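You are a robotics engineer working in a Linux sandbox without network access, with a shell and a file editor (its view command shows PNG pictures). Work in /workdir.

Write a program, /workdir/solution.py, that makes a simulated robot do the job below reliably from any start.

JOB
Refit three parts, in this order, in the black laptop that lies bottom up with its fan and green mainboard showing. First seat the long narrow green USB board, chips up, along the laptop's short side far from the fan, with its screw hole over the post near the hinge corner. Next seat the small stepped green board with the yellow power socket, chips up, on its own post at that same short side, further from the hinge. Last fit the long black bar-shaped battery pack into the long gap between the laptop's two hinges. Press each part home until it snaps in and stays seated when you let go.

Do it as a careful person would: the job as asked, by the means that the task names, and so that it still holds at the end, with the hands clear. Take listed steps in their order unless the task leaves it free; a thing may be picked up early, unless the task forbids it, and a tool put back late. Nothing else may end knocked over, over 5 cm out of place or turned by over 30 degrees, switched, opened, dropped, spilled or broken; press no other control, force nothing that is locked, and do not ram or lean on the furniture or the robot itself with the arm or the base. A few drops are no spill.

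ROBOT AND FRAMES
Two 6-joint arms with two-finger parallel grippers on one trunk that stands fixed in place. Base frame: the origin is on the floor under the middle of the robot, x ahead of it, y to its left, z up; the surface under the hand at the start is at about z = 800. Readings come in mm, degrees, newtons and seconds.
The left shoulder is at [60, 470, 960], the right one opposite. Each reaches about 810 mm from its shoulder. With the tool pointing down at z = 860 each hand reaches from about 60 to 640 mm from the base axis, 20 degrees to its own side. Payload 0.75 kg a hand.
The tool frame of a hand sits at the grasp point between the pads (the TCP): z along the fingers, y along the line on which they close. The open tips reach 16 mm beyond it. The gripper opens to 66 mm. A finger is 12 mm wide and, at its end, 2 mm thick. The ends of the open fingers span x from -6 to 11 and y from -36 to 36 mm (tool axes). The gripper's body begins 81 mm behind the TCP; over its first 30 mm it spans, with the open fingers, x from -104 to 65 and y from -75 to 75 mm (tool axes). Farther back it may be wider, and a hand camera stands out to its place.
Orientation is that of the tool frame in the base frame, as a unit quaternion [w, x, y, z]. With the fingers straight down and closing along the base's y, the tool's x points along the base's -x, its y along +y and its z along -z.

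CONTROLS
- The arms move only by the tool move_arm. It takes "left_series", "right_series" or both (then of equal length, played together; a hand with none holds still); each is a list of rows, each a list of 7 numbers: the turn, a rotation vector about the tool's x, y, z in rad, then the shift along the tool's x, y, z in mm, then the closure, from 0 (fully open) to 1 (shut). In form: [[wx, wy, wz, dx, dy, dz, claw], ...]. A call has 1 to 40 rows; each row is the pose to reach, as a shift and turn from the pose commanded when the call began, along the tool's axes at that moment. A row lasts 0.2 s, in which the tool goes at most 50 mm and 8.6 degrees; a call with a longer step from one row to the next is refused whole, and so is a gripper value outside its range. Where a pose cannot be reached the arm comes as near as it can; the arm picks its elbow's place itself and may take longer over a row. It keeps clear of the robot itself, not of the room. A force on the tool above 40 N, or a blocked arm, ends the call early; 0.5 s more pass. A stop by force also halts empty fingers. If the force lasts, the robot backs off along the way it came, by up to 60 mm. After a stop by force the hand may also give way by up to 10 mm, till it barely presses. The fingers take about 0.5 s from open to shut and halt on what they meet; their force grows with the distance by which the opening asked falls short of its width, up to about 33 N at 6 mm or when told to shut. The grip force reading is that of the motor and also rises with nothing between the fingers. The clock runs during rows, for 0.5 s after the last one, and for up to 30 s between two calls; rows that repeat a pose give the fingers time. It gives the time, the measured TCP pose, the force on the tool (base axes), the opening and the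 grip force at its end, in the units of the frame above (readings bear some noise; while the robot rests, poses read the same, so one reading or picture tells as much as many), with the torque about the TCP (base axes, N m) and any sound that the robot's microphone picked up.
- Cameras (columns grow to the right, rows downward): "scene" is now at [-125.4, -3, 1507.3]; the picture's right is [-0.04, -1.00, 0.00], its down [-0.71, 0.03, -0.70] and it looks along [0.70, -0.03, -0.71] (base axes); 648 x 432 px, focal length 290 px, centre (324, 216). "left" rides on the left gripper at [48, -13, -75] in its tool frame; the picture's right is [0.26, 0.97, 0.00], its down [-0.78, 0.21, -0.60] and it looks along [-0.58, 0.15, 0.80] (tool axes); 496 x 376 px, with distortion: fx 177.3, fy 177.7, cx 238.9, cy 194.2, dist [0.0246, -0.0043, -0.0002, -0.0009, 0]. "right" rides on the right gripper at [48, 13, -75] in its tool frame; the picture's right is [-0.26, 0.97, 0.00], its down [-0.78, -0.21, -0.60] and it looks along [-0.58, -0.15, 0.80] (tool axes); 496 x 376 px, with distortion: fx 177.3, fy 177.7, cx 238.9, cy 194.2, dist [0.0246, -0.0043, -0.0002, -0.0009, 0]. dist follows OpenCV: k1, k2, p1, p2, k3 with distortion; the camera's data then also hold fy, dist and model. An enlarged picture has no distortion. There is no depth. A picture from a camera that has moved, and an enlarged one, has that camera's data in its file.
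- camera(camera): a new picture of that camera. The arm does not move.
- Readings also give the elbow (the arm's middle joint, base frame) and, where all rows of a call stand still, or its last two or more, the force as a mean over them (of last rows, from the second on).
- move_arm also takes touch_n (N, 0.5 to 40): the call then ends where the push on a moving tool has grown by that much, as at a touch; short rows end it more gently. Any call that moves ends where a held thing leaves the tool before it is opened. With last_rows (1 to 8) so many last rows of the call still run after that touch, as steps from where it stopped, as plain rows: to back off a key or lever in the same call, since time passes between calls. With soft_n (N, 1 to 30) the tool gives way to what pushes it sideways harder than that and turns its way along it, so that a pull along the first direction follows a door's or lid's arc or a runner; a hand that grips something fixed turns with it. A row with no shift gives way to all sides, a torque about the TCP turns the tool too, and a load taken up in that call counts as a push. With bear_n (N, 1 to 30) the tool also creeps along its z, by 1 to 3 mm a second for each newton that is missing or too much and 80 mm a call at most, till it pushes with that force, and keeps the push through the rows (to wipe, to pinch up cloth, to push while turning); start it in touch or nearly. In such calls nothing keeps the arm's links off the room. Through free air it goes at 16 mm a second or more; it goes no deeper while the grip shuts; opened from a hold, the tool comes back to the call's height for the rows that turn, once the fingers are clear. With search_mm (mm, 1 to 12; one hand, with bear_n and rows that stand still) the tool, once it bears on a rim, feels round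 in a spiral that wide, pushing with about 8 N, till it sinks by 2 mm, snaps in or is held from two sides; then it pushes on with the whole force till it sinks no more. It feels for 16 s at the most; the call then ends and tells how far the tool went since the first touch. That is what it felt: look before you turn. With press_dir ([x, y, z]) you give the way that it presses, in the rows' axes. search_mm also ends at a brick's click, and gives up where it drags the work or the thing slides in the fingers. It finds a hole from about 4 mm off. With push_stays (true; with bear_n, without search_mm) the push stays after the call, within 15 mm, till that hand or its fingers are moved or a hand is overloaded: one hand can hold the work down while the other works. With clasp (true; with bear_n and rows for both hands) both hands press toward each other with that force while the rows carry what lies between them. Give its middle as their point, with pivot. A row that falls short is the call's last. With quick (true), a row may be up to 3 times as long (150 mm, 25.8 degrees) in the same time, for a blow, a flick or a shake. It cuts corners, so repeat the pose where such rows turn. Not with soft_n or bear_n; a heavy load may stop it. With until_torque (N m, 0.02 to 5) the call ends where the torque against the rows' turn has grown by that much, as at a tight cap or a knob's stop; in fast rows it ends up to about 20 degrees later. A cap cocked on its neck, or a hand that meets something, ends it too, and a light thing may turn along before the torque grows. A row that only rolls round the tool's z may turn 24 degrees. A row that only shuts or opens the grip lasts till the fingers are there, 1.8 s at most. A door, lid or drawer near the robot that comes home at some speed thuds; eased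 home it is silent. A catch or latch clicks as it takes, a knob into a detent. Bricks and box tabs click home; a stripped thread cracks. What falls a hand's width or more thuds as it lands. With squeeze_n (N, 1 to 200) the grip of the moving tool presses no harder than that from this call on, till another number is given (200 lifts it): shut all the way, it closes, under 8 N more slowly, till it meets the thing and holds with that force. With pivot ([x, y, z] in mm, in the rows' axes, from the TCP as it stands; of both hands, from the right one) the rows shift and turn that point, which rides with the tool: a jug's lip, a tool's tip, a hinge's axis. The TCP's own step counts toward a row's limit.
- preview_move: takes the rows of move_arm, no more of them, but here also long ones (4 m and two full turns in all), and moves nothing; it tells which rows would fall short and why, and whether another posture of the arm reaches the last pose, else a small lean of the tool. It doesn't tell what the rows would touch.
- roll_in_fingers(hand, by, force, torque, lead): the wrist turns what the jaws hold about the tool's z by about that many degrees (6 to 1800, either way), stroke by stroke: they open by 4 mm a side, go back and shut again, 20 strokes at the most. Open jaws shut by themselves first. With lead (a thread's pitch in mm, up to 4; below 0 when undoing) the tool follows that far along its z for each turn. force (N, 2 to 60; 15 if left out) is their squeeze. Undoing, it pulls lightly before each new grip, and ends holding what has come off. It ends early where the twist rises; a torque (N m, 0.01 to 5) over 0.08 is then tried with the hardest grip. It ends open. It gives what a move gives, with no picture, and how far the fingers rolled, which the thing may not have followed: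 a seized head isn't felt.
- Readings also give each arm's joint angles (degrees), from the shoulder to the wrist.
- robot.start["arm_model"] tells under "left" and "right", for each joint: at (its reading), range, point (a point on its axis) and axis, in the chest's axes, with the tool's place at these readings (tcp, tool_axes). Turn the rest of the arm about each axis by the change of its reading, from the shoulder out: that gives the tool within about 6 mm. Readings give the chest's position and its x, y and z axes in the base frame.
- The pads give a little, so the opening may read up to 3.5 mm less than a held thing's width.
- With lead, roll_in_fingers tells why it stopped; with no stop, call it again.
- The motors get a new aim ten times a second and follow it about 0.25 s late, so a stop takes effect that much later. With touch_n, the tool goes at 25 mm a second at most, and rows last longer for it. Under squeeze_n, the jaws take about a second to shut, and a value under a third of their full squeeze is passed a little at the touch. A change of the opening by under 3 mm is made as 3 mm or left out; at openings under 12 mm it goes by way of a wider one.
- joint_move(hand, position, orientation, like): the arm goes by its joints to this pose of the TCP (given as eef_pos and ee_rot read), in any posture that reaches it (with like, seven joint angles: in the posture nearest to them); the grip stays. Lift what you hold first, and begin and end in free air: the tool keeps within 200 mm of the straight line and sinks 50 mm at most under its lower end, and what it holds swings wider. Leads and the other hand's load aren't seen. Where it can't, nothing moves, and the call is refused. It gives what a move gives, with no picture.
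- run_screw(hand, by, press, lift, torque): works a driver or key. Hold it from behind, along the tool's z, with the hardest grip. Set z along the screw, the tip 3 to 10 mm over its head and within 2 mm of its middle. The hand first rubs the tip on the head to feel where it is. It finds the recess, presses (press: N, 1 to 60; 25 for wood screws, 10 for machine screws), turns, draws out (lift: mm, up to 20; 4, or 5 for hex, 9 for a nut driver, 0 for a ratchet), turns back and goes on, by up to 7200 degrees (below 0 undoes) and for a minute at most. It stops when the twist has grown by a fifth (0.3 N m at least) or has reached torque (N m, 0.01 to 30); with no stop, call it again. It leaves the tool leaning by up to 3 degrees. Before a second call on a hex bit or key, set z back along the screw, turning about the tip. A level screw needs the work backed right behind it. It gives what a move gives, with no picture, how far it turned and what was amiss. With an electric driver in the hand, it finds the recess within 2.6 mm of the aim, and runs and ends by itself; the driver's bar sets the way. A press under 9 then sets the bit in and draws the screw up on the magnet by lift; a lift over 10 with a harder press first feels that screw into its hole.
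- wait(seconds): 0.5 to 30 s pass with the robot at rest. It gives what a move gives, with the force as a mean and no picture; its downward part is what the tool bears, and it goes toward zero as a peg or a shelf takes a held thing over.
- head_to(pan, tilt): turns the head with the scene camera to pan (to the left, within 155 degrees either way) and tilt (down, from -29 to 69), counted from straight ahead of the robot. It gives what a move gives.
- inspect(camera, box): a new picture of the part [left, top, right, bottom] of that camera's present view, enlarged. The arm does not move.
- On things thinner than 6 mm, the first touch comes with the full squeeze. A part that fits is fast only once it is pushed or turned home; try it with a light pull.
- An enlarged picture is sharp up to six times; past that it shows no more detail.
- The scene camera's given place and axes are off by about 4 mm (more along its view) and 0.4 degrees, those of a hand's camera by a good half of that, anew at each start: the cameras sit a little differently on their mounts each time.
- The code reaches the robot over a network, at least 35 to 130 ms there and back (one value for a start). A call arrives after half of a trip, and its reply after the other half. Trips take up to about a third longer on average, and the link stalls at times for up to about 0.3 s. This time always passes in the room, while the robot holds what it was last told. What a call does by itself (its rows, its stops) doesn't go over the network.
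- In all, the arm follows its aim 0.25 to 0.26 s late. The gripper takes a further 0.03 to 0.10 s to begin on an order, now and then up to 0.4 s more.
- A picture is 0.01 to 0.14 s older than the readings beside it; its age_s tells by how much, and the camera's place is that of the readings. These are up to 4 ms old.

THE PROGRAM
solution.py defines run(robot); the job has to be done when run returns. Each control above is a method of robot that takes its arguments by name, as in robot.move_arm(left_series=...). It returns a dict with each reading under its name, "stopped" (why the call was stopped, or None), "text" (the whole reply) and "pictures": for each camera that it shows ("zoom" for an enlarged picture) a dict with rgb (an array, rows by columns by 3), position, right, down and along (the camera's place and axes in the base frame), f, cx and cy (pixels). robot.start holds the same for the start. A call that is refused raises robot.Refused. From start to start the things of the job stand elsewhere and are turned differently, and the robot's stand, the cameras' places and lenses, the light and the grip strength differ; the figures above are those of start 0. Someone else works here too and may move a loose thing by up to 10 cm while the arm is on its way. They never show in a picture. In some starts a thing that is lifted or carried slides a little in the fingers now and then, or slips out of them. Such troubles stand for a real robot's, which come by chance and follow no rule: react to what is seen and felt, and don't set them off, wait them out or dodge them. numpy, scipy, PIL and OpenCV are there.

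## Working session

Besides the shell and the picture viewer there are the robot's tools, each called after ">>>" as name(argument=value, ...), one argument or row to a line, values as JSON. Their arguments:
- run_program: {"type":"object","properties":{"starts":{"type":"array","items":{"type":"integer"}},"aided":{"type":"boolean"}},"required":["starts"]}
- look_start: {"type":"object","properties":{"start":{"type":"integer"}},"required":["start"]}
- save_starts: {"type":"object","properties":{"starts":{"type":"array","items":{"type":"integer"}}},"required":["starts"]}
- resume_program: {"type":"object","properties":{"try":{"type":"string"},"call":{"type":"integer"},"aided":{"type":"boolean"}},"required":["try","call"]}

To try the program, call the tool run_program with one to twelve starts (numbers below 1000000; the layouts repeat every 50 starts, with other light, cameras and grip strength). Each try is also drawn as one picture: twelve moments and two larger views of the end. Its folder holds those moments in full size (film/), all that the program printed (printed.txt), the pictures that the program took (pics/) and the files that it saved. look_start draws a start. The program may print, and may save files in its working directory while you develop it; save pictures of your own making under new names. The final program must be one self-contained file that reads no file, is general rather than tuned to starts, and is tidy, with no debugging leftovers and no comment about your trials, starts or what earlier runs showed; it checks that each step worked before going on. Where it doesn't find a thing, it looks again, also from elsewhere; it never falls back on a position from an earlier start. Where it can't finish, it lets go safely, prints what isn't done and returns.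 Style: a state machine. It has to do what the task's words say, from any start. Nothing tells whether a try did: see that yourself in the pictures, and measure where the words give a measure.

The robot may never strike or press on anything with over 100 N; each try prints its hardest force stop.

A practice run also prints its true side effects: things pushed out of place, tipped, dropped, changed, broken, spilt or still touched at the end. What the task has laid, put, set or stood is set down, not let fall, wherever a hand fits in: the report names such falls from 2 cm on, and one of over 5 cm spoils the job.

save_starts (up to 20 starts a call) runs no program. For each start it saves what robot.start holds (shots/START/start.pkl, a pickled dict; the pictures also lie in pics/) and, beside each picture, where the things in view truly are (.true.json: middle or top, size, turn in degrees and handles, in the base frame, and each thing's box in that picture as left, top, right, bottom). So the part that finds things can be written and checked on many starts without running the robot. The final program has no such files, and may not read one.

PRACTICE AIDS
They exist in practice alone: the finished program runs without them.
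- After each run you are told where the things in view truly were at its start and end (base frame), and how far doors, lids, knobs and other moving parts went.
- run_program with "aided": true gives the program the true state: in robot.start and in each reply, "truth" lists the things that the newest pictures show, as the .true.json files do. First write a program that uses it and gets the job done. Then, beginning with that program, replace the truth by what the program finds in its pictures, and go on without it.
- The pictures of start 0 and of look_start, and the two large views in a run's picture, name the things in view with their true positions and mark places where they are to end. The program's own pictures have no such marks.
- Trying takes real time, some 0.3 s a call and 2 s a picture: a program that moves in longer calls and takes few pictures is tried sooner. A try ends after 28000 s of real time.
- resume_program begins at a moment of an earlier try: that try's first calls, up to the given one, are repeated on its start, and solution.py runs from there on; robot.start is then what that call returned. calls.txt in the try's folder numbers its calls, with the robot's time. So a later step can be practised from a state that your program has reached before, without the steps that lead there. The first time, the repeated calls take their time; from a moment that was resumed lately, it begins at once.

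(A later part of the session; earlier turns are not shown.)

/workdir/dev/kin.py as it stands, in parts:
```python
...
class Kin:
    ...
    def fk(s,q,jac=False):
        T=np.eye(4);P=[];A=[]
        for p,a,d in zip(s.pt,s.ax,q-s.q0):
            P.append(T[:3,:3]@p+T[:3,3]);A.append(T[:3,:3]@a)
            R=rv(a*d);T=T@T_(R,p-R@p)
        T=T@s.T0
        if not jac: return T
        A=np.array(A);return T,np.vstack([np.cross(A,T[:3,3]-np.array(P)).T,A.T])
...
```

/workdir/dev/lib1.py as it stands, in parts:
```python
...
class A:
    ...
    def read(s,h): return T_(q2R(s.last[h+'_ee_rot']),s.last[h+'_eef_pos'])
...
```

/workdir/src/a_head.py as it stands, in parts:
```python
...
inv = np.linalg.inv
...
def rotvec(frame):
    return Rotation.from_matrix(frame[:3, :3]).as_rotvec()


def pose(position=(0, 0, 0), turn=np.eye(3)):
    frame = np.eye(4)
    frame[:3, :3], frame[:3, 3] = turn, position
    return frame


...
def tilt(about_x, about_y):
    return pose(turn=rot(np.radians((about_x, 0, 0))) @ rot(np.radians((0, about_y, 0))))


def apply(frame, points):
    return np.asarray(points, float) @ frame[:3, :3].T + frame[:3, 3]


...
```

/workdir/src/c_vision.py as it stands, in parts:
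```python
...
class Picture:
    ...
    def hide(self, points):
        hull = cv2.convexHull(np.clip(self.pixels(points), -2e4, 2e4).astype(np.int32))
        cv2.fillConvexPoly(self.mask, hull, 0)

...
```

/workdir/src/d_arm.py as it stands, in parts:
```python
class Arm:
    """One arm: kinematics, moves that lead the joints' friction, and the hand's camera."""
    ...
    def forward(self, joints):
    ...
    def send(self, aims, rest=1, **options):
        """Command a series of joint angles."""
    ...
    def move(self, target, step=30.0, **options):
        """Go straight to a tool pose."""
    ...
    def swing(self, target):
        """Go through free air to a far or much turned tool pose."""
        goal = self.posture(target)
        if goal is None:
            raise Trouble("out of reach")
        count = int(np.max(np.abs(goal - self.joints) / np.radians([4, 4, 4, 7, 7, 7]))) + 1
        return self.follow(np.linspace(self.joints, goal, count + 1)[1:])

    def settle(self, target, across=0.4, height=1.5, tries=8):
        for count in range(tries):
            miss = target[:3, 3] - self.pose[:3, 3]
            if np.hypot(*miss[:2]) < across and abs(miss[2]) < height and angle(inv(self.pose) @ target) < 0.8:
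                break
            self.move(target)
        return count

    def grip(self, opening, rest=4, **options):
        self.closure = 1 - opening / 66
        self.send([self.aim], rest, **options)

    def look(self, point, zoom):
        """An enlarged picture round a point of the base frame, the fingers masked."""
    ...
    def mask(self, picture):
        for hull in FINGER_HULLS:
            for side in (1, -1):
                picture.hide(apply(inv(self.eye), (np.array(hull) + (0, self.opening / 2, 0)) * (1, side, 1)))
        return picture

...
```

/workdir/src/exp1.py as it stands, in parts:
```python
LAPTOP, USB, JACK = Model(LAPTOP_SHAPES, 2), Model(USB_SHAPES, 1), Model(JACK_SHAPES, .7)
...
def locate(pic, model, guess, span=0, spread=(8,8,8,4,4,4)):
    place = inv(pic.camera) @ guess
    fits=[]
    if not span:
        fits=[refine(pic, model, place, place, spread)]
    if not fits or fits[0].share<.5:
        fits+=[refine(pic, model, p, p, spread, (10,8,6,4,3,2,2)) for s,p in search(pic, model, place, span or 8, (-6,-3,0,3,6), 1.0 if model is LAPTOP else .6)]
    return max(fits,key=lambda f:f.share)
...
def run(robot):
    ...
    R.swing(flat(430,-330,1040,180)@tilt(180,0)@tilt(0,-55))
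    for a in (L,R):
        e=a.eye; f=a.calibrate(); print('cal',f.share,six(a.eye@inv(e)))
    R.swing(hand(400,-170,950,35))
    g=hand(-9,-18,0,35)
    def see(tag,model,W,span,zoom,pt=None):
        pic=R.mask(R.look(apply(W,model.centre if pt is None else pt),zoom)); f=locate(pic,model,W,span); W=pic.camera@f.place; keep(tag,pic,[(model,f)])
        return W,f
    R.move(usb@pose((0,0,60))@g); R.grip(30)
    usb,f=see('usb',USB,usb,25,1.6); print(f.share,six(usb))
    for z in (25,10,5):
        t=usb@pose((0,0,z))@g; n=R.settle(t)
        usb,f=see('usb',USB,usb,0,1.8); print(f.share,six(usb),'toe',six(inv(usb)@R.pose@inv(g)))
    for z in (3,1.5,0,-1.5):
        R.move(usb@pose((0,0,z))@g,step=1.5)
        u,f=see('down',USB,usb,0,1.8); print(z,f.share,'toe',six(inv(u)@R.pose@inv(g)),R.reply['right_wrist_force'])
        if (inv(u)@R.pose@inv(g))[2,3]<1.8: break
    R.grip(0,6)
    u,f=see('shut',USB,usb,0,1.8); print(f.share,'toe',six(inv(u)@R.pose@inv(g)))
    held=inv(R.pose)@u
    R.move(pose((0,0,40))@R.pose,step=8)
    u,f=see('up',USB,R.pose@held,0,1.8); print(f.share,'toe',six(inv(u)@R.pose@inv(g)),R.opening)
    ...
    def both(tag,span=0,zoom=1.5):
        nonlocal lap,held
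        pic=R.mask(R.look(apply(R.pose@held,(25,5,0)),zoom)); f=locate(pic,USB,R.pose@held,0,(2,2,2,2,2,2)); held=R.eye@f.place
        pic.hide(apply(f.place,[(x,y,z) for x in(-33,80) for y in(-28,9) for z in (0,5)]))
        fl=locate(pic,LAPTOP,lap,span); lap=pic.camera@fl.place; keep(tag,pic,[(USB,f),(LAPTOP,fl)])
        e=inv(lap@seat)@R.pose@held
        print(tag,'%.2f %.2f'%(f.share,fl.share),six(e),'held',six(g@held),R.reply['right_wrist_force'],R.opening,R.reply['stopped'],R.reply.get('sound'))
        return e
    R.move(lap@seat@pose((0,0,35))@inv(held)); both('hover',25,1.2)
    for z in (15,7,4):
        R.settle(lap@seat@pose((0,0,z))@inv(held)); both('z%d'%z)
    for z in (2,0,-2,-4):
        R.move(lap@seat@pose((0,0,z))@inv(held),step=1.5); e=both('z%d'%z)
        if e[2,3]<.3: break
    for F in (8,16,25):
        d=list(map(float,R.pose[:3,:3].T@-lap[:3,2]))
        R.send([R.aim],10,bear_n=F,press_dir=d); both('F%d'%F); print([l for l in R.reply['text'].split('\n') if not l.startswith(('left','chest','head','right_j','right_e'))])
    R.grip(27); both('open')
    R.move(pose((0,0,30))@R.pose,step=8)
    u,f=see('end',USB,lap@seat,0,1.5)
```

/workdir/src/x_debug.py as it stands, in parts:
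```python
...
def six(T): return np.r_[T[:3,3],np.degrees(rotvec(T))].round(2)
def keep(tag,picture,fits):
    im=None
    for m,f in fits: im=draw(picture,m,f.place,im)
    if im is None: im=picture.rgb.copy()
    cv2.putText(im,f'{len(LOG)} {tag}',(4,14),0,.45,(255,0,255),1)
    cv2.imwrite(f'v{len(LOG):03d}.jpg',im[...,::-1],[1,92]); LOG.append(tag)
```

>>> run_program(
  starts=[5],
)

```text
start 5: the program ran to its end; ended at 114 s after 65 calls; force stops 0; side effects: none; picture: runs/010_start5/film.png
truly, at the start (base frame, mm): opened laptop middle [461.0, 73.0, 814.0], turned -101.0 degrees; laptop battery pack middle [283.0, 150.0, 809.0], turned -90.0 degrees; usb board middle [410.0, -149.0, 803.0], turned -90.0 degrees; cooling fan middle [449.0, 189.0, 814.0], turned to -0.0 degrees (shut 0.0, open 360.0); laptop lid middle [469.0, 71.0, 803.0], turned to -0.0 degrees (shut 0.0, open 135.0); power jack board middle [529.0, -142.0, 803.0], turned -90.0 degrees; clock battery middle [543.0, 224.0, 819.0], turned -101.0 degrees; wireless card middle [612.0, -298.0, 801.0], turned -78.0 degrees
truly, at the end (base frame, mm): opened laptop middle [461.0, 73.0, 814.0], turned -101.0 degrees; usb board middle [410.0, -149.0, 803.0], turned -90.0 degrees; power jack board middle [529.0, -142.0, 803.0], turned -90.0 degrees; grey aerial lead middle [447.0, -28.0, 811.0]; black aerial lead middle [442.0, -24.0, 811.0]; laptop battery pack middle [283.0, 150.0, 809.0], turned -90.0 degrees; wireless card middle [612.0, -298.0, 801.0], turned -78.0 degrees; cooling fan middle [449.0, 189.0, 814.0], turned to -0.0 degrees (shut 0.0, open 360.0); laptop lid middle [469.0, 71.0, 803.0], turned to -0.0 degrees (shut 0.0, open 135.0);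 clock battery middle [543.0, 224.0, 819.0], turned -101.0 degrees; red tester screwdriver middle [751.0, -388.0, 811.0], turned -123.0 degrees; right top drawer middle [701.0, -392.0, 629.0], slid to 0.0 (shut 0.0, open 340.0)
truly, parts that move: cooling fan turns from 0 (shut) to 360 (open) degrees: -0 at the start, -0 to -0 on the way, -0 at the end; laptop lid turns from 0 (shut) to 135 (open) degrees: -0 at the start, -0 to -0 on the way, -0 at the end; right top drawer slides from 0 (shut) to 340 (open) mm: 0 at the start, 0 to 0 on the way, 0 at the end
[ 372.6 -229.7  821.2] [0.18, 1.78, 6.13] [-0.22  0.75  0.42  0.31 -0.07 -0.27]
[ 371.3 -230.4  820.6] [-6.65, -7.85, 4.0] [-0.25  0.97 -0.31 -0.37  0.12  0.06]
[ 373.8 -230.8  817.8] [-7.3, -7.16, 5.42] [-0.08  0.79 -0.23 -0.62 -0.11  0.35]
[ 373.6 -230.1  817. ] [0.01, 1.7, 5.55] [-0.06  0.87  0.35 -0.21  0.11  0.21]
[ 373.6 -230.1  816. ] [-8.25, -8.32, 8.17] [-0.14  0.98 -0.12 -0.27 -0.29  0.24]
[ 374.6 -229.7  816.1] [-4.83, 0.39, 12.36] [-0.26  1.37  0.4   0.18 -0.3   0.05]
[ 374.7 -229.7  816. ] [-9.22, -8.61, 19.0] [-0.3   2.08  0.53 -0.17 -0.85  0.44]
[ 375.1 -229.8  815.8] [-14.85, -6.3, 34.61] [-0.22  3.16  0.4   0.1  -1.17  0.01]
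```

```bash
cd /workdir; cat > dev/t17.py <<'E'
import pickle,numpy as np
np.set_printoptions(suppress=True,precision=2,linewidth=200)
log=pickle.load(open('runs/010_start5/log.pkl','rb'))
for e in log:
    J=e['J'].copy();J[:3]/=1000
    print(e['tag'],np.degrees(e['aim']-e['q']),'F',np.array(e['F']),'M',np.array(e['M']),'JvF',J[:3].T@e['F'])
E
python3 dev/t17.py
```

```text
mid [ 0.22 -0.58  0.33  0.01 -0.3   0.08] F [ 1.29  0.57 -1.69] M [0.28 0.03 0.16] JvF [-0.3   0.74  0.16 -0.01 -0.12  0.  ]
j0 [ 0.24 -0.6   0.33 -0.19 -0.3   0.38] F [ 2.65  5.53 -0.87] M [-0.32 -0.05 -0.14] JvF [ 0.79 -0.05 -1.71 -0.22 -1.12  0.  ]
j0 [ 0.13 -0.6   0.31 -0.2  -0.31  0.38] F [ 2.83  5.97 -1.39] M [-0.27 -0.06 -0.21] JvF [ 0.86  0.16 -1.71 -0.2  -1.21  0.  ]
j0 [ 0.03 -0.55  0.24  0.21 -0.17 -0.02] F [ 3.12  5.31 -0.21] M [-0.06  0.1  -0.09] JvF [ 0.54 -0.38 -1.92 -0.34 -1.08  0.  ]
j0 [ 0.08 -0.54  0.21  0.19 -0.18 -0.12] F [ 4.2   5.94 -1.15] M [0.07 0.01 0.04] JvF [ 0.33  0.   -1.98 -0.39 -1.21  0.  ]
j1 [-0.01  0.52  0.14  0.08 -0.13 -0.02] F [-0.25 -1.24  3.61] M [-0.3  -0.02 -0.19] JvF [-0.31 -1.67 -0.72 -0.29  0.24 -0.  ]
j1 [ 0.   -0.53  0.1  -0.1  -0.1   0.28] F [ 2.48  6.08 -1.69] M [-0.1  -0.06 -0.02] JvF [ 1.02  0.31 -1.6  -0.13 -1.22  0.  ]
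j1 [ 0.04 -1.53  0.1  -0.22 -0.1   0.38] F [ 3.85  8.66 -6.29] M [-0.07 -0.06 -0.03] JvF [ 1.34  2.33 -1.13  0.11 -1.74  0.  ]
j1 [ 0.04 -0.47  0.08  0.08 -0.12  0.08] F [ 2.98  4.83 -1.53] M [ 0.06  0.1  -0.02] JvF [ 0.43  0.31 -1.36 -0.21 -0.98  0.  ]
j2 [ 0.08 -0.51  0.43  0.03 -0.14  0.18] F [ 3.09  4.87 -1.59] M [ 0.19 -0.03  0.19] JvF [ 0.41  0.33 -1.38 -0.22 -0.99  0.  ]
j2 [ 0.07 -0.49  0.09  0.23 -0.23 -0.02] F [ 0.07 -1.17 -1.74] M [0.12 0.07 0.05] JvF [-0.41  0.93  0.85  0.14  0.23 -0.  ]
j2 [ 0.04 -0.48 -0.16 -0.2  -0.29  0.08] F [-3.14 -4.71 -2.86] M [-0.28 -0.05 -0.19] JvF [-0.33  1.84  2.7   0.61  0.96 -0.  ]
j2 [ 0.05 -0.42  0.16  0.17 -0.21 -0.32] F [ 2.8   4.48 -0.32] M [ 0.06  0.11 -0.02] JvF [ 0.39 -0.25 -1.6  -0.3  -0.91  0.  ]
j3 [ 0.04 -0.41  0.13  0.35 -0.2  -0.32] F [ 2.61  3.56 -0.12] M [ 0.05  0.09 -0.04] JvF [ 0.16 -0.28 -1.37 -0.29 -0.72  0.  ]
j3 [ 0.03 -0.41  0.11  0.2  -0.21 -0.32] F [ 2.37  3.06 -0.07] M [ 0.02  0.07 -0.02] JvF [ 0.09 -0.26 -1.21 -0.27 -0.62  0.  ]
j3 [ 0.03 -0.41  0.11  0.06 -0.21 -0.32] F [ 1.74  2.88 -0.56] M [ 0.03  0.08 -0.03] JvF [ 0.27  0.01 -0.91 -0.15 -0.58  0.  ]
j3 [ 0.02 -0.4   0.1   0.2  -0.21 -0.32] F [ 2.12  2.9  -1.62] M [0.15 0.   0.1 ] JvF [ 0.13  0.52 -0.65 -0.11 -0.59  0.  ]
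j4 [ 0.01 -0.38  0.08  0.19 -0.06 -0.32] F [ 1.94  2.68 -1.17] M [0.11 0.05 0.07] JvF [ 0.13  0.32 -0.7  -0.12 -0.54  0.  ]
j4 [ 0.01 -0.38  0.08  0.19 -0.23 -0.32] F [ 1.94  2.64 -1.61] M [0.13 0.01 0.08] JvF [ 0.12  0.54 -0.55 -0.09 -0.54  0.  ]
j4 [ 0.02 -0.34  0.05  0.11 -0.14 -0.12] F [ 1.64  4.19 -0.28] M [-0.32 -0.07 -0.17] JvF [ 0.73 -0.21 -1.36 -0.16 -0.84  0.  ]
j4 [ 0.01 -0.34  0.04  0.1   0.03 -0.12] F [ 1.34  3.76 -0.45] M [-0.26 -0.02 -0.2 ] JvF [ 0.71 -0.08 -1.13 -0.11 -0.76  0.  ]
j5 [ 0.01 -0.34  0.04  0.1   0.03 -0.04] F [ 1.37  3.53 -0.63] M [-0.25 -0.07 -0.17] JvF [ 0.62  0.02 -1.02 -0.1  -0.71  0.  ]
j5 [ 0.02 -0.31 -0.    0.1   0.09 -0.12] F [ 1.14  3.29 -0.38] M [-0.23 -0.05 -0.18] JvF [ 0.63 -0.08 -0.99 -0.09 -0.66  0.  ]
j5 [ 0.02 -0.31 -0.    0.1   0.09 -0.2 ] F [ 0.93  2.78 -0.56] M [-0.23 -0.03 -0.13] JvF [ 0.55  0.05 -0.76 -0.05 -0.56  0.  ]
j5 [ 0.02 -0.31 -0.    0.1   0.09 -0.12] F [ 0.66  2.67 -0.67] M [-0.18 -0.06 -0.12] JvF [ 0.61  0.12 -0.65 -0.01 -0.53  0.  ]
mid [-0.12 -2.01  3.13 -0.44 -1.82  0.89] F [-14.63 -17.3   -3.06] M [ 0.19 -0.23  0.14] JvF [-1.84  3.51  4.77  0.28  4.4  -0.  ]
j0 [-0.02 -1.87  2.45 -0.43 -1.51  0.69] F [11.41 14.06  2.16] M [-0.25  0.21 -0.15] JvF [ 1.71 -2.66 -3.76 -0.15 -3.51  0.  ]
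j0 [-0.13 -1.9   2.51 -0.44 -1.56  0.79] F [ 0.57  1.41 -0.36] M [-0.12  0.01 -0.11] JvF [ 0.43  0.14 -0.1   0.11 -0.26  0.  ]
j0 [-0.15 -1.87  2.39 -0.44 -1.51  0.79] F [3.95 6.17 0.44] M [-0.18  0.09 -0.13] JvF [ 1.24 -0.79 -1.35  0.11 -1.41  0.  ]
j0 [-0.03 -1.81  2.24 -0.44 -1.42  0.79] F [10.3  13.03  1.12] M [-0.19  0.14 -0.13] JvF [ 1.73 -1.88 -3.14 -0.03 -3.18  0.  ]
j1 [-0.01 -0.82  1.53 -0.34 -0.79  0.49] F [-12.47 -14.74  -0.75] M [0.15 0.   0.04] JvF [-1.59  1.9   3.53  0.11  3.64 -0.  ]
j1 [-0.02 -1.71  0.74 -0.33 -0.31  0.19] F [15.52 19.33  0.29] M [-0.16  0.28 -0.13] JvF [ 2.45 -2.07 -4.37 -0.01 -4.65  0.  ]
j1 [-0.02 -2.44  0.41 -0.34 -0.26  0.19] F [11.37 14.2  -4.3 ] M [-0.03 -0.05  0.  ] JvF [ 1.81  1.5  -1.53  0.39 -3.13  0.  ]
j1 [-0.01 -1.38  0.53 -0.33 -0.34  0.29] F [ 0.4   0.55 -2.61] M [-0.06  0.03  0.01] JvF [0.09 1.68 0.86 0.23 0.04 0.  ]
j2 [-0.01 -1.43  1.51 -0.23 -0.79  0.39] F [-10.94 -13.97  -2.9 ] M [ 0.34 -0.1   0.14] JvF [-1.91  3.16  4.06  0.19  3.5  -0.  ]
j2 [-0.02 -1.31  0.42 -0.14 -0.24 -0.01] F [12.94 15.88  0.93] M [-0.23  0.33 -0.16] JvF [ 1.94 -2.1  -3.85 -0.09 -3.88  0.  ]
j2 [-0.02 -1.51  2.21 -0.23 -1.27  0.49] F [-13.79 -17.46  -3.03] M [ 0.17 -0.26  0.14] JvF [-2.34  3.4   4.69  0.15  4.34 -0.  ]
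j2 [-0.05 -1.36  1.14 -0.14 -0.58 -0.01] F [12.72 15.09  2.16] M [-0.22  0.3  -0.15] JvF [ 1.65 -2.79 -4.1  -0.23 -3.8   0.  ]
j3 [-0.06 -1.24  0.04  0.12 -0.1  -0.21] F [16.46 19.31  1.  ] M [-0.19  0.29 -0.15] JvF [ 2.02 -2.54 -4.75 -0.2  -4.77  0.  ]
j3 [-0.07 -1.25  0.1  -0.03 -0.14 -0.21] F [ 5.22  5.95 -1.62] M [-0.08  0.14 -0.05] JvF [ 0.55  0.49 -0.76  0.09 -1.36  0.  ]
j3 [-0.05 -1.27  0.51 -0.16 -0.28 -0.11] F [ -9.31 -11.65  -4.33] M [ 0.21 -0.24  0.12] JvF [-1.5   3.94  4.15  0.36  3.06 -0.  ]
j3 [-0.06 -1.26  0.56 -0.02 -0.22 -0.11] F [-7.34 -9.25 -3.92] M [ 0.2  -0.17  0.09] JvF [-1.22  3.44  3.46  0.32  2.45 -0.  ]
j4 [-0.05 -1.3   0.92 -0.22 -0.68  0.19] F [-11.06 -13.48  -3.99] M [ 0.18 -0.25  0.14] JvF [-1.61  3.86  4.42  0.35  3.5  -0.  ]
j4 [-0.06 -1.42  2.41 -0.42 -1.45  0.59] F [-15.58 -19.02  -2.75] M [ 0.2  -0.25  0.12] JvF [-2.27  3.37  4.97  0.19  4.75 -0.  ]
j4 [-0.06 -1.38  2.2  -0.42 -1.37  0.49] F [3.29 4.42 1.74] M [-0.03  0.   -0.05] JvF [ 0.68 -1.5  -1.54 -0.1  -1.14  0.  ]
j4 [-0.06 -1.38  2.2  -0.42 -1.19  0.49] F [-0.89 -1.48  0.46] M [-0.11  0.   -0.02] JvF [-0.32 -0.2   0.1  -0.08  0.3  -0.  ]
j5 [-0.05 -1.38  1.74 -0.42 -0.94  0.47] F [1.08 2.28 0.47] M [-0.09 -0.01 -0.04] JvF [ 0.63 -0.47 -0.58  0.06 -0.51  0.  ]
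j5 [-0.04 -1.37  1.75 -0.44 -0.92  0.39] F [-3.37 -3.28 -0.58] M [-0.09  0.08 -0.04] JvF [-0.08  0.69  0.98  0.13  0.89 -0.  ]
j5 [-0.03 -1.36  1.75 -0.43 -0.92  0.31] F [-2.78 -2.7  -0.05] M [-0.1   0.03 -0.04] JvF [-0.06  0.29  0.65  0.07  0.7  -0.  ]
j5 [-0.03 -1.36  1.75 -0.43 -0.93  0.39] F [-2.18 -2.37 -0.34] M [-0.07  0.01 -0.01] JvF [-0.17  0.44  0.65  0.06  0.61 -0.  ]
down [-0.22  0.75  0.42  0.31 -0.07 -0.27] F [0.18 1.78 6.13] M [-0.26 -0.08 -0.22] JvF [ 0.51 -2.56 -2.1  -0.38 -0.05 -0.  ]
down [-0.25  0.97 -0.31 -0.37  0.12  0.06] F [-6.65 -7.85  4.  ] M [0.26 0.1  0.24] JvF [-0.85 -0.1   3.26  0.55  1.23 -0.  ]
down [-0.08  0.79 -0.23 -0.62 -0.11  0.35] F [-7.3  -7.16  5.42] M [-0.08 -0.03 -0.21] JvF [-0.5  -0.64  2.89  0.51  1.1  -0.  ]
down [-0.06  0.87  0.35 -0.21  0.11  0.21] F [0.01 1.7  5.55] M [-0.2  -0.1  -0.24] JvF [ 0.53 -2.32 -1.88 -0.34 -0.05 -0.  ]
down [-0.14  0.98 -0.12 -0.27 -0.29  0.24] F [-8.25 -8.32  8.17] M [-0.3  -0.14 -0.17] JvF [-0.63 -1.46  2.87  0.5   1.36 -0.  ]
down [-0.26  1.37  0.4   0.18 -0.3   0.05] F [-4.83  0.39 12.36] M [-0.22 -0.18 -0.18] JvF [ 1.28 -4.37 -1.81 -0.29  0.21 -0.  ]
down [-0.3   2.08  0.53 -0.17 -0.85  0.44] F [-9.22 -8.61 19.  ] M [0.1  0.04 0.19] JvF [-0.49 -5.52  0.62  0.04  1.86 -0.  ]
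down [-0.22  3.16  0.4   0.1  -1.17  0.01] F [-14.85  -6.3   34.61] M [-0.41 -0.17 -0.45] JvF [  1.58 -11.29  -2.38  -0.43   1.83  -0.  ]
```

```bash
cd /workdir; cat > dev/t17.py <<'E'
import pickle,numpy as np,sys
sys.path.insert(0,'dev')
from kin import *
k=Kin(pickle.load(open('shots/5/start.pkl','rb')),'right')
np.set_printoptions(suppress=True,precision=2,linewidth=200)
log=pickle.load(open('runs/010_start5/log.pkl','rb'))
for e in log[20:50]:
    print(e['tag'],e['t'],np.degrees(e['aim']),np.degrees(e['q']),k.fk(e['aim'])[:3,3],k.fk(e['q'])[:3,3],e['F'])
E
python3 dev/t17.py
```

```text
j4 45.3 [ 61.42  25.01  97.01 -43.3   48.29 -91.72] [ 61.42  25.34  96.97 -43.4   48.27 -91.6 ] [384.26 -88.44 885.21] [384.4 -88.6 882.7] [1.34, 3.76, -0.45]
j5 46.9 [ 61.42  25.01  97.01 -43.3   48.29 -91.64] [ 61.42  25.34  96.97 -43.4   48.27 -91.6 ] [384.26 -88.44 885.21] [384.4 -88.6 882.7] [1.37, 3.53, -0.63]
j5 48.5 [ 61.42  25.01  97.01 -43.3   48.29 -91.72] [ 61.41  25.32  97.01 -43.4   48.2  -91.6 ] [384.26 -88.44 885.21] [384.4 -88.6 882.7] [1.14, 3.29, -0.38]
j5 50.1 [ 61.42  25.01  97.01 -43.3   48.29 -91.8 ] [ 61.41  25.32  97.01 -43.4   48.2  -91.6 ] [384.26 -88.44 885.21] [384.4 -88.6 882.7] [0.93, 2.78, -0.56]
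j5 51.8 [ 61.42  25.01  97.01 -43.3   48.29 -91.72] [ 61.41  25.32  97.01 -43.4   48.2  -91.6 ] [384.26 -88.44 885.21] [384.4 -88.6 882.7] [0.66, 2.67, -0.67]
mid 57.2 [  50.21   58.72   31.72  -28.53   67.23 -123.71] [  50.34   60.73   28.58  -28.09   69.05 -124.6 ] [551.97 -16.67 900.14] [551.4 -14.9 894.6] [-14.63, -17.3, -3.06]
j0 58.8 [  50.33   58.72   31.72  -28.53   67.23 -123.71] [  50.35   60.6    29.26  -28.09   68.75 -124.4 ] [551.08 -15.71 900.14] [550.7 -15.3 892.1] [11.41, 14.06, 2.16]
j0 60.4 [  50.21   58.72   31.72  -28.53   67.23 -123.71] [  50.35   60.62   29.21  -28.09   68.79 -124.5 ] [551.97 -16.67 900.14] [550.7 -15.3 892.1] [0.57, 1.41, -0.36]
j0 62.0 [  50.1    58.72   31.72  -28.53   67.23 -123.71] [  50.26   60.59   29.33  -28.08   68.74 -124.5 ] [552.85 -17.63 900.14] [551.3 -16.2 891.7] [3.95, 6.17, 0.44]
j0 63.7 [  50.21   58.72   31.72  -28.53   67.23 -123.71] [  50.25   60.53   29.48  -28.09   68.65 -124.5 ] [551.97 -16.67 900.14] [551.3 -16.3 891.5] [10.3, 13.03, 1.12]
j1 65.3 [  50.21   59.76   31.72  -28.53   67.23 -123.71] [  50.22   60.58   30.18  -28.19   68.02 -124.2 ] [551.2  -17.59 888.12] [551.4 -16.5 887.2] [-12.47, -14.74, -0.75]
j1 66.9 [  50.21   58.72   31.72  -28.53   67.23 -123.71] [  50.23   60.44   30.98  -28.19   67.54 -123.9 ] [551.97 -16.67 900.14] [550.7 -16.7 884.3] [15.52, 19.33, 0.29]
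j1 68.5 [  50.21   57.68   31.72  -28.53   67.23 -123.71] [  50.23   60.12   31.31  -28.19   67.49 -123.9 ] [552.59 -15.92 912.19] [550.4 -17.  885.8] [11.37, 14.2, -4.3]
j1 70.1 [  50.21   58.72   31.72  -28.53   67.23 -123.71] [  50.22   60.1    31.18  -28.2    67.58 -124.  ] [551.97 -16.67 900.14] [550.6 -17.  886.8] [0.4, 0.55, -2.61]
j2 71.7 [  50.21   58.72   32.08  -28.53   67.23 -123.71] [  50.23   60.15   30.57  -28.29   68.02 -124.1 ] [551.3  -17.47 897.79] [551.2 -17.1 889.9] [-10.94, -13.97, -2.9]
j2 73.3 [  50.21   58.72   31.72  -28.53   67.23 -123.71] [  50.23   60.03   31.3   -28.39   67.47 -123.7 ] [551.97 -16.67 900.14] [551.  -17.2 887.3] [12.94, 15.88, 0.93]
j2 75.0 [  50.21   58.72   31.36  -28.53   67.23 -123.71] [  50.23   60.23   29.15  -28.29   68.51 -124.2 ] [552.63 -15.88 902.51] [552.9 -15.4 897.6] [-13.79, -17.46, -3.03]
j2 76.6 [  50.21   58.72   31.72  -28.53   67.23 -123.71] [  50.26   60.08   30.58  -28.38   67.81 -123.7 ] [551.97 -16.67 900.14] [551.5 -16.3 891. ] [12.72, 15.09, 2.16]
j3 78.2 [  50.21   58.72   31.72  -28.38   67.23 -123.71] [  50.28   59.96   31.68  -28.5    67.33 -123.5 ] [551.66 -16.41 899.92] [550.4 -17.4 885.9] [16.46, 19.31, 1.0]
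j3 79.8 [  50.21   58.72   31.72  -28.53   67.23 -123.71] [  50.28   59.97   31.61  -28.5    67.37 -123.5 ] [551.97 -16.67 900.14] [550.4 -17.3 886.2] [5.22, 5.95, -1.62]
j3 81.4 [  50.21   58.72   31.72  -28.67   67.23 -123.71] [  50.27   59.99   31.21  -28.51   67.52 -123.6 ] [552.28 -16.93 900.37] [551.1 -17.  888.4] [-9.31, -11.65, -4.33]
j3 83.0 [  50.21   58.72   31.72  -28.53   67.23 -123.71] [  50.28   59.98   31.16  -28.51   67.46 -123.6 ] [551.97 -16.67 900.14] [551.2 -16.6 888.9] [-7.34, -9.25, -3.92]
j4 84.6 [  50.21   58.72   31.72  -28.53   67.41 -123.71] [  50.26   60.02   30.8   -28.31   68.09 -123.9 ] [551.69 -17.18 899.94] [550.5 -17.4 889.8] [-11.06, -13.48, -3.99]
j4 86.2 [  50.21   58.72   31.72  -28.53   67.23 -123.71] [  50.27   60.14   29.31  -28.1    68.69 -124.3 ] [551.97 -16.67 900.14] [551.7 -15.5 897.2] [-15.58, -19.02, -2.75]
j4 87.8 [  50.21   58.72   31.72  -28.53   67.06 -123.71] [  50.28   60.1    29.52  -28.1    68.43 -124.2 ] [552.24 -16.16 900.35] [551.7 -15.1 896.6] [3.29, 4.42, 1.74]
j4 89.5 [  50.21   58.72   31.72  -28.53   67.23 -123.71] [  50.28   60.11   29.52  -28.1    68.42 -124.2 ] [551.97 -16.67 900.14] [551.7 -15.1 896.5] [-0.89, -1.48, 0.46]
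j5 91.1 [  50.21   58.72   31.72  -28.53   67.23 -123.63] [  50.27   60.1    29.98  -28.11   68.17 -124.1 ] [551.97 -16.67 900.14] [551.4 -15.5 893.9] [1.08, 2.28, 0.47]
j5 92.7 [  50.21   58.72   31.72  -28.53   67.23 -123.71] [  50.25   60.09   29.97  -28.09   68.16 -124.1 ] [551.97 -16.67 900.14] [551.5 -15.5 894. ] [-3.37, -3.28, -0.58]
j5 94.3 [  50.21   58.72   31.72  -28.53   67.23 -123.79] [  50.24   60.09   29.96  -28.09   68.16 -124.1 ] [551.97 -16.67 900.14] [551.6 -15.6 894.1] [-2.78, -2.7, -0.05]
j5 95.9 [  50.21   58.72   31.72  -28.53   67.23 -123.71] [  50.24   60.08   29.96  -28.09   68.16 -124.1 ] [551.97 -16.67 900.14] [551.6 -15.6 894.2] [-2.18, -2.37, -0.34]
```

```bash
cd /workdir; cat > src/exp2.py <<'E'

TOE = pose((-2.5, 0, 16))
def hand(x, y, z, lean, roll=0):
    return pose((x, y, z)) @ tilt(roll, -lean) @ tilt(180, 0) @ inv(TOE)
def run(robot):
    R=Arm(robot,'right'); log=[]
    def rec(tag,r):
        q=np.radians(r['right_joint angles'])[R.JOINTS]; F=R.forward(q)[0]; e=r['right_ee_rot']
        print(tag,r['t'],np.degrees(q),r['right_eef_pos'],'fk',F[:3,3]-r['right_eef_pos'],np.degrees(rotvec(F[:3,:3]@Rotation.from_quat([*e[1:],e[0]]).as_matrix().T)),r['right_wrist_force'])
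    R.swing(hand(400,-200,950,35))
    R.move(hand(560,-20,880,35)); R.grip(0)
    R.send([R.joints+R.lead.mean(axis=0)],4)
    for i in range(4): rec('zero',robot.move_arm(right_series=[[0,0,0,0,0,0,1]]*2))
    t=R.pose[:3,:3].T@[-.74,.67,0]
    for a in (.1,.3,1,3):
        for s in (1,-1)*4: rec('t%.1f'%a,robot.move_arm(right_series=[[0,0,0,*map(float,s*a*t),1]]*3))
    for i in range(6): rec('back',robot.move_arm(right_series=[[0,0,0,*map(float,3*t),1]]*2+[[0,0,0,0,0,0,1]]*3))
    for i in range(3): rec('wait',robot.wait(seconds=1))
    for s in (1,-1)*4: rec('roll',robot.move_arm(right_series=[[0,0,s*.03,0,0,0,1]]*3))
E
./mk src/exp2.py
```

```text
(no output)
```

>>> run_program(
  starts=[5],
  aided=true,
)

```text
start 5: the program ran to its end; ended at 81 s after 57 calls; force stops 0; side effects: none; picture: runs/011_start5/film.png
truly, at the start (base frame, mm): opened laptop middle [461.0, 73.0, 814.0], turned -101.0 degrees; laptop battery pack middle [283.0, 150.0, 809.0], turned -90.0 degrees; usb board middle [410.0, -149.0, 803.0], turned -90.0 degrees; cooling fan middle [449.0, 189.0, 814.0], turned to -0.0 degrees (shut 0.0, open 360.0); laptop lid middle [469.0, 71.0, 803.0], turned to -0.0 degrees (shut 0.0, open 135.0); power jack board middle [529.0, -142.0, 803.0], turned -90.0 degrees; clock battery middle [543.0, 224.0, 819.0], turned -101.0 degrees; wireless card middle [612.0, -298.0, 801.0], turned -78.0 degrees
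truly, at the end (base frame, mm): opened laptop middle [461.0, 73.0, 814.0], turned -101.0 degrees; laptop lid middle [469.0, 71.0, 803.0], turned to -0.0 degrees (shut 0.0, open 135.0); power jack board middle [529.0, -142.0, 803.0], turned -90.0 degrees; usb board middle [410.0, -149.0, 803.0], turned -90.0 degrees; clock battery lead middle [549.0, 195.0, 818.0]; laptop battery pack middle [283.0, 150.0, 809.0], turned -90.0 degrees; cooling fan middle [449.0, 189.0, 814.0], turned to -0.0 degrees (shut 0.0, open 360.0); clock battery middle [543.0, 224.0, 819.0], turned -101.0 degrees; small screw middle [724.0, 166.0, 802.0], turned 40.0 degrees; wireless card middle [612.0, -298.0, 801.0], turned -78.0 degrees; small screw middle [767.0, 240.0, 802.0], turned 80.0 degrees; small screw middle [740.0, 276.0, 802.0], turned 50.0 degrees; red tester screwdriver middle [751.0, -388.0, 811.0], turned -123.0 degrees
truly, parts that move: cooling fan turns from 0 (shut) to 360 (open) degrees: -0 at the start, -0 to -0 on the way, -0 at the end; laptop lid turns from 0 (shut) to 135 (open) degrees: -0 at the start, -0 to -0 on the way, -0 at the end
] [13.7, 15.6, 1.5]
t3.0 56.7 [  50.    61.1   29.2  -28.2   69.  -125.1] [553.0, -19.5, 886.0] fk [ 0.1  -0.15  0.67] [ 0.04 -0.06 -0.01] [-8.4, -8.9, -2.2]
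back 58.4 [  50.    61.1   29.2  -28.2   69.  -125.1] [552.6, -19.4, 886.4] fk [ 0.5  -0.25  0.27] [ 0.04 -0.06 -0.01] [7.4, 10.5, 1.7]
back 60.0 [  50.1   61.1   29.2  -28.2   69.  -124.9] [551.9, -18.5, 886.5] fk [ 0.42 -0.29  0.17] [ 0.01 -0.07  0.  ] [1.7, 4.6, 0.9]
back 61.6 [  50.1   61.1   29.2  -28.2   69.1 -125.1] [552.0, -18.6, 886.3] fk [ 0.15 -0.48  0.26] [-0.03 -0.04  0.04] [-12.9, -14.4, -3.1]
back 63.2 [  50.2   61.    30.3  -28.2   68.7 -124.7] [550.5, -19.5, 881.3] fk [-0.48  0.04 -0.26] [-0.04  0.15 -0.04] [15.5, 20.6, -0.1]
back 64.8 [  50.1   61.    29.7  -28.2   68.9 -124.9] [551.1, -19.1, 884.1] fk [ 0.53 -0.43  0.6 ] [ 0.03 -0.01  0.01] [-2.9, -2.7, -1.6]
back 66.4 [  50.1   61.1   29.1  -28.2   69.2 -125.1] [552.1, -18.8, 887.1] fk [ 0.07 -0.35 -0.  ] [ 0.02  0.09 -0.11] [-12.6, -14.5, -3.0]
wait 68.0 [  50.1   61.1   29.   -28.2   69.2 -125.1] [552.3, -18.8, 887.6] fk [ 0.06 -0.12  0.14] [ 0.06  0.03 -0.01] [-10.3, -11.6, -3.2]
wait 69.6 [  50.1   61.1   29.   -28.2   69.2 -125.1] [552.6, -18.4, 887.9] fk [-0.24 -0.52 -0.16] [-0.05  0.03 -0.04] [-9.1, -10.1, -2.2]
wait 71.2 [  50.1   61.1   28.9  -28.2   69.2 -125.1] [552.8, -18.4, 888.2] fk [-0.26 -0.3   0.19] [-0.01  0.08  0.07] [-6.5, -9.5, -1.1]
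roll 72.5 [  50.1   61.1   28.9  -28.2   69.2 -123.6] [552.8, -18.5, 888.3] fk [-0.26 -0.2   0.09] [-0.   -0.04  0.01] [-0.4, -0.2, -1.0]
roll 73.7 [  50.    61.1   28.6  -28.1   69.7 -125.2] [552.3, -19.4, 888.8] fk [ 0.53 -0.75  0.83] [-0.03 -0.12 -0.04] [-13.3, -17.4, -2.9]
roll 74.9 [  50.    61.    29.2  -28.    69.2 -123.9] [552.3, -19.1, 887.0] fk [ 0.11 -0.66  0.3 ] [-0.02 -0.01 -0.03] [7.4, 10.9, 1.1]
roll 76.1 [  50.    61.    29.1  -28.2   69.  -125.1] [552.9, -18.9, 887.5] fk [ 0.47 -0.43  0.97] [-0.02  0.02 -0.08] [-0.9, -2.7, -1.7]
roll 77.3 [  50.    61.1   28.3  -28.2   69.6 -123.7] [553.6, -19.0, 891.3] fk [ 0.16 -0.4   0.54] [ 0.06 -0.09  0.02] [0.4, 1.5, 1.3]
roll 78.5 [  50.    61.2   28.   -27.9   69.8 -125.5] [553.4, -18.6, 892.6] fk [-0.16 -0.26 -0.66] [-0.05  0.14 -0.05] [-0.4, 0.9, 1.3]
roll 79.7 [  50.    61.1   28.5  -27.9   69.3 -124. ] [553.3, -18.5, 889.7] fk [-0.06  0.08  0.71] [ 0.13 -0.01  0.05] [-5.8, -5.9, -1.6]
roll 80.9 [  50.    61.    29.1  -28.3   69.  -124.8] [553.9, -19.5, 888.2] fk [-0.31 -0.02  0.42] [-0.02 -0.05  0.  ] [10.6, 14.0, 2.1]
```

```bash
cd /workdir; cat runs/011_start5/printed.txt
```

```text
zero 14.9 [  50.    61.5   28.   -27.9   69.7 -125.4] [553.1, -18.7, 887.7] fk [ 0.07 -0.16  0.88] [ 0.06  0.05 -0.02] [5.4, 6.1, 0.3]
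zero 15.9 [  50.    61.5   28.   -27.9   69.6 -125.4] [553.1, -18.7, 887.6] fk [0.24 0.13 1.09] [ 0.13 -0.    0.03] [5.1, 5.8, 1.5]
zero 16.9 [  50.    61.5   28.1  -27.9   69.6 -125.4] [553.1, -18.7, 887.6] fk [ 0.05 -0.09  0.44] [0.05 0.06 0.03] [4.1, 5.1, 0.1]
zero 17.9 [  50.    61.5   28.1  -27.9   69.6 -125.4] [553.1, -18.7, 887.5] fk [ 0.05 -0.09  0.54] [0.05 0.06 0.03] [4.2, 4.8, 0.6]
t0.1 19.1 [  50.    61.5   28.1  -27.9   69.6 -125.4] [553.1, -18.7, 887.5] fk [ 0.05 -0.09  0.54] [0.05 0.06 0.03] [3.9, 4.5, 0.9]
t0.1 20.3 [  50.    61.4   28.8  -28.    69.3 -125.3] [552.2, -19.4, 884.6] fk [ 0.46 -0.15  0.55] [-0.03 -0.06 -0.09] [14.0, 17.8, 2.0]
t0.1 21.5 [  50.    61.4   28.8  -28.    69.3 -125.3] [552.2, -19.5, 884.5] fk [ 0.46 -0.05  0.65] [ 0.07 -0.06 -0.06] [12.5, 15.3, 1.0]
t0.1 22.8 [  50.    61.4   28.8  -28.    69.3 -125.4] [552.3, -19.5, 884.6] fk [ 0.36 -0.05  0.55] [-0.09 -0.06 -0.01] [1.7, 3.4, -0.5]
t0.1 24.0 [  50.    61.4   28.9  -28.    69.3 -125.3] [552.3, -19.7, 884.4] fk [ 0.18 -0.08  0.11] [-0.04  0.01  0.05] [13.5, 17.4, 1.6]
t0.1 25.2 [  50.    61.4   29.   -28.    69.2 -125.3] [552.3, -19.8, 884.3] fk [ 0.15  0.09 -0.33] [-0.04  0.02  0.1 ] [12.7, 15.1, 1.6]
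t0.1 26.4 [  50.    61.4   28.9  -28.    69.3 -125.3] [552.4, -19.9, 884.3] fk [0.08 0.12 0.21] [-0.04  0.01  0.05] [6.2, 8.8, 0.0]
t0.1 27.6 [  50.    61.4   29.   -28.    69.1 -125.3] [552.6, -19.6, 884.5] fk [ 0.02  0.17 -0.42] [ 0.02 -0.04  0.14] [8.5, 10.8, 1.6]
t0.3 28.8 [  49.9   61.3   29.   -28.    69.1 -125.3] [552.7, -19.7, 884.5] fk [ 0.79 -0.49  0.73] [ 0.1  -0.1   0.04] [7.2, 10.2, 1.6]
t0.3 30.0 [  49.9   61.3   29.   -28.    69.1 -125.3] [553.2, -19.7, 884.5] fk [ 0.29 -0.49  0.73] [ 0.1  -0.1   0.04] [7.9, 11.2, 0.6]
t0.3 31.2 [  49.9   61.3   29.1  -28.    69.1 -125.3] [553.2, -19.8, 884.5] fk [ 0.1  -0.61  0.09] [ 0.02 -0.04  0.04] [7.8, 10.1, 0.7]
t0.3 32.5 [  49.9   61.3   29.1  -28.    69.1 -125.3] [553.2, -19.8, 884.5] fk [ 0.1  -0.61  0.09] [ 0.02 -0.04  0.04] [7.0, 9.1, 0.7]
t0.3 33.7 [  49.9   61.3   29.1  -28.    69.1 -125.3] [553.2, -19.9, 884.6] fk [ 0.1  -0.51 -0.01] [ 0.02 -0.04  0.04] [6.8, 8.0, -0.6]
t0.3 34.9 [  49.9   61.3   29.1  -28.    69.1 -125.3] [553.2, -20.0, 884.6] fk [ 0.1  -0.41 -0.01] [ 0.02 -0.04  0.04] [9.9, 11.1, 0.1]
t0.3 36.1 [  49.9   61.3   29.2  -28.    69.  -125.3] [553.2, -20.0, 884.6] fk [ 0.08 -0.34 -0.55] [ 0.01 -0.03  0.09] [8.5, 10.2, -0.9]
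t0.3 37.3 [  49.9   61.2   29.2  -28.    69.  -125.3] [553.3, -20.1, 884.6] fk [ 0.06 -0.14  0.6 ] [ 0.09 -0.1   0.09] [8.7, 9.2, -0.4]
t1.0 38.5 [  49.9   61.2   29.2  -28.    69.  -125.1] [553.3, -20.1, 884.7] fk [ 0.06 -0.14  0.5 ] [ 0.09  0.01 -0.11] [7.0, 8.5, -1.3]
t1.0 39.7 [  49.9   61.2   29.3  -28.1   68.9 -125.1] [553.2, -20.1, 884.4] fk [ 0.36 -0.26  0.42] [ 0.02 -0.06 -0.06] [12.8, 16.5, 2.1]
t1.0 41.0 [  49.9   61.2   29.3  -28.1   69.  -125.1] [553.3, -20.1, 884.5] fk [ 0.1  -0.55  0.21] [-0.05 -0.   -0.11] [0.9, 0.1, -2.3]
t1.0 42.2 [  49.9   61.3   29.1  -28.1   69.  -125.2] [553.4, -19.7, 885.3] fk [ 0.29 -0.6  -0.45] [-0.03 -0.07 -0.03] [-11.1, -15.0, -2.8]
t1.0 43.4 [  49.9   61.3   29.   -28.1   69.1 -125.2] [553.4, -19.8, 885.6] fk [ 0.31 -0.57 -0.21] [-0.02 -0.07 -0.07] [-9.8, -12.3, -3.2]
t1.0 44.6 [  49.9   61.2   29.1  -28.1   69.  -125.1] [553.3, -19.8, 885.7] fk [ 0.47 -0.41  0.3 ] [ 0.11 -0.13 -0.11] [6.3, 9.7, 1.3]
t1.0 45.8 [  49.9   61.2   29.1  -28.1   69.1 -125.2] [553.4, -19.8, 885.7] fk [ 0.21 -0.69  0.2 ] [-0.02 -0.07 -0.07] [1.0, 1.9, -0.4]
t1.0 47.0 [  49.9   61.1   29.6  -28.1   68.8 -125.1] [552.9, -20.3, 883.6] fk [ 0.34 -0.35  0.54] [-0.06 -0.1  -0.01] [14.5, 16.9, 0.0]
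t3.0 48.2 [  50.1   61.1   29.9  -28.2   68.8 -124.7] [551.6, -19.9, 882.5] fk [-0.28  0.11 -0.14] [-0.06  0.02 -0.  ] [15.4, 18.4, 1.4]
t3.0 49.5 [  50.1   61.1   29.9  -28.2   68.8 -124.9] [551.7, -20.0, 882.4] fk [-0.38  0.21 -0.04] [-0.03  0.02  0.09] [6.1, 8.7, -0.8]
t3.0 50.7 [  50.1   61.1   29.6  -28.2   68.9 -124.9] [552.0, -19.6, 883.7] fk [-0.27  0.2   0.49] [-0.01 -0.01  0.12] [-10.9, -13.8, -2.6]
t3.0 51.9 [  50.    61.1   29.6  -28.2   68.9 -124.9] [552.2, -19.8, 884.0] fk [ 0.32 -0.46  0.19] [ 0.03 -0.01 -0.09] [0.8, 2.0, -0.9]
t3.0 53.1 [  50.    61.1   29.2  -28.2   69.1 -125. ] [552.7, -19.4, 885.7] fk [ 0.24 -0.54  0.86] [-0.   -0.01 -0.03] [-11.3, -15.6, -3.2]
t3.0 54.3 [  50.    61.1   29.3  -28.2   69.  -124.9] [552.7, -19.4, 885.8] fk [ 0.22 -0.47  0.22] [ 0.04 -0.   -0.07] [5.5, 7.2, 0.0]
t3.0 55.5 [  50.    61.1   29.5  -28.2   69.  -124.9] [552.5, -19.5, 885.4] fk [ 0.04 -0.82 -0.67] [-0.11  0.13 -0.07] [13.7, 15.6, 1.5]
t3.0 56.7 [  50.    61.1   29.2  -28.2   69.  -125.1] [553.0, -19.5, 886.0] fk [ 0.1  -0.15  0.67] [ 0.04 -0.06 -0.01] [-8.4, -8.9, -2.2]
back 58.4 [  50.    61.1   29.2  -28.2   69.  -125.1] [552.6, -19.4, 886.4] fk [ 0.5  -0.25  0.27] [ 0.04 -0.06 -0.01] [7.4, 10.5, 1.7]
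back 60.0 [  50.1   61.1   29.2  -28.2   69.  -124.9] [551.9, -18.5, 886.5] fk [ 0.42 -0.29  0.17] [ 0.01 -0.07  0.  ] [1.7, 4.6, 0.9]
back 61.6 [  50.1   61.1   29.2  -28.2   69.1 -125.1] [552.0, -18.6, 886.3] fk [ 0.15 -0.48  0.26] [-0.03 -0.04  0.04] [-12.9, -14.4, -3.1]
back 63.2 [  50.2   61.    30.3  -28.2   68.7 -124.7] [550.5, -19.5, 881.3] fk [-0.48  0.04 -0.26] [-0.04  0.15 -0.04] [15.5, 20.6, -0.1]
back 64.8 [  50.1   61.    29.7  -28.2   68.9 -124.9] [551.1, -19.1, 884.1] fk [ 0.53 -0.43  0.6 ] [ 0.03 -0.01  0.01] [-2.9, -2.7, -1.6]
back 66.4 [  50.1   61.1   29.1  -28.2   69.2 -125.1] [552.1, -18.8, 887.1] fk [ 0.07 -0.35 -0.  ] [ 0.02  0.09 -0.11] [-12.6, -14.5, -3.0]
wait 68.0 [  50.1   61.1   29.   -28.2   69.2 -125.1] [552.3, -18.8, 887.6] fk [ 0.06 -0.12  0.14] [ 0.06  0.03 -0.01] [-10.3, -11.6, -3.2]
wait 69.6 [  50.1   61.1   29.   -28.2   69.2 -125.1] [552.6, -18.4, 887.9] fk [-0.24 -0.52 -0.16] [-0.05  0.03 -0.04] [-9.1, -10.1, -2.2]
wait 71.2 [  50.1   61.1   28.9  -28.2   69.2 -125.1] [552.8, -18.4, 888.2] fk [-0.26 -0.3   0.19] [-0.01  0.08  0.07] [-6.5, -9.5, -1.1]
roll 72.5 [  50.1   61.1   28.9  -28.2   69.2 -123.6] [552.8, -18.5, 888.3] fk [-0.26 -0.2   0.09] [-0.   -0.04  0.01] [-0.4, -0.2, -1.0]
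roll 73.7 [  50.    61.1   28.6  -28.1   69.7 -125.2] [552.3, -19.4, 888.8] fk [ 0.53 -0.75  0.83] [-0.03 -0.12 -0.04] [-13.3, -17.4, -2.9]
roll 74.9 [  50.    61.    29.2  -28.    69.2 -123.9] [552.3, -19.1, 887.0] fk [ 0.11 -0.66  0.3 ] [-0.02 -0.01 -0.03] [7.4, 10.9, 1.1]
roll 76.1 [  50.    61.    29.1  -28.2   69.  -125.1] [552.9, -18.9, 887.5] fk [ 0.47 -0.43  0.97] [-0.02  0.02 -0.08] [-0.9, -2.7, -1.7]
roll 77.3 [  50.    61.1   28.3  -28.2   69.6 -123.7] [553.6, -19.0, 891.3] fk [ 0.16 -0.4   0.54] [ 0.06 -0.09  0.02] [0.4, 1.5, 1.3]
roll 78.5 [  50.    61.2   28.   -27.9   69.8 -125.5] [553.4, -18.6, 892.6] fk [-0.16 -0.26 -0.66] [-0.05  0.14 -0.05] [-0.4, 0.9, 1.3]
roll 79.7 [  50.    61.1   28.5  -27.9   69.3 -124. ] [553.3, -18.5, 889.7] fk [-0.06  0.08  0.71] [ 0.13 -0.01  0.05] [-5.8, -5.9, -1.6]
roll 80.9 [  50.    61.    29.1  -28.3   69.  -124.8] [553.9, -19.5, 888.2] fk [-0.31 -0.02  0.42] [-0.02 -0.05  0.  ] [10.6, 14.0, 2.1]
```

```bash
cd /workdir; python3 - <<'E'
s=open('src/exp1.py').read()
s=s.replace("R.grip(30)","R.grip(24)").replace("for z in (3,1.5,0,-1.5):","for z in (3,1.5,0.5,-.5):")
s=s[:s.index("    for F in (8,16,25)")]
s+='''    R.grip(R.opening+6); both('open')
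    R.move(pose((0,0,25))@R.pose,step=8); R.grip(0)
    def check(tag,zoom=1.4):
        nonlocal lap,usb
        pic=R.mask(R.look(apply(usb,(35,10,0)),zoom)); f=locate(pic,USB,usb,0,(4,4,4,2,2,2)); usb=pic.camera@f.place
        pic.hide(apply(f.place,[(x,y,z) for x in(-33,80) for y in(-28,9) for z in (0,5)]))
        fl=locate(pic,LAPTOP,lap); lap=pic.camera@fl.place; keep(tag,pic,[(USB,f),(LAPTOP,fl)])
        print(tag,'%.2f %.2f'%(f.share,fl.share),six(inv(lap@seat)@usb),'toe',apply(inv(usb)@R.pose,TOE[:3,3]),'lap',lap[:2,3],R.reply.get('right_mean force'),np.degrees(R.aim-R.joints),odd(R.reply))
    usb=lap@seat; check('rest')
    R.settle(usb@hand(22,-10,8,35)); check('over')
    for z in (4,2,0,-2):
        R.move(usb@hand(22,-10,z,35),step=1.5,rest=2); check('z%d'%z)
        if R.reply['right_mean force'][2]>9: break
    base=R.aim.copy(); J=R.forward(R.joints)[1][:3]/1000
    for F in (4,8,12,16,20,25,30):
        ok=R.send([base+J.T@(-F*lap[:3,2])/np.array([100,230,230,40,80,20])],3); check('F%d'%F)
        if not ok: break
    R.move(pose((0,0,25))@R.pose,step=8); check('end')
def odd(r): return [l for l in r['text'].split('\\n') if not l.startswith(('left','chest','head','right','t:'))]
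'''
open('src/exp1.py','w').write(s)
E
./mk src/exp1.py
```

```text
(no output)
```

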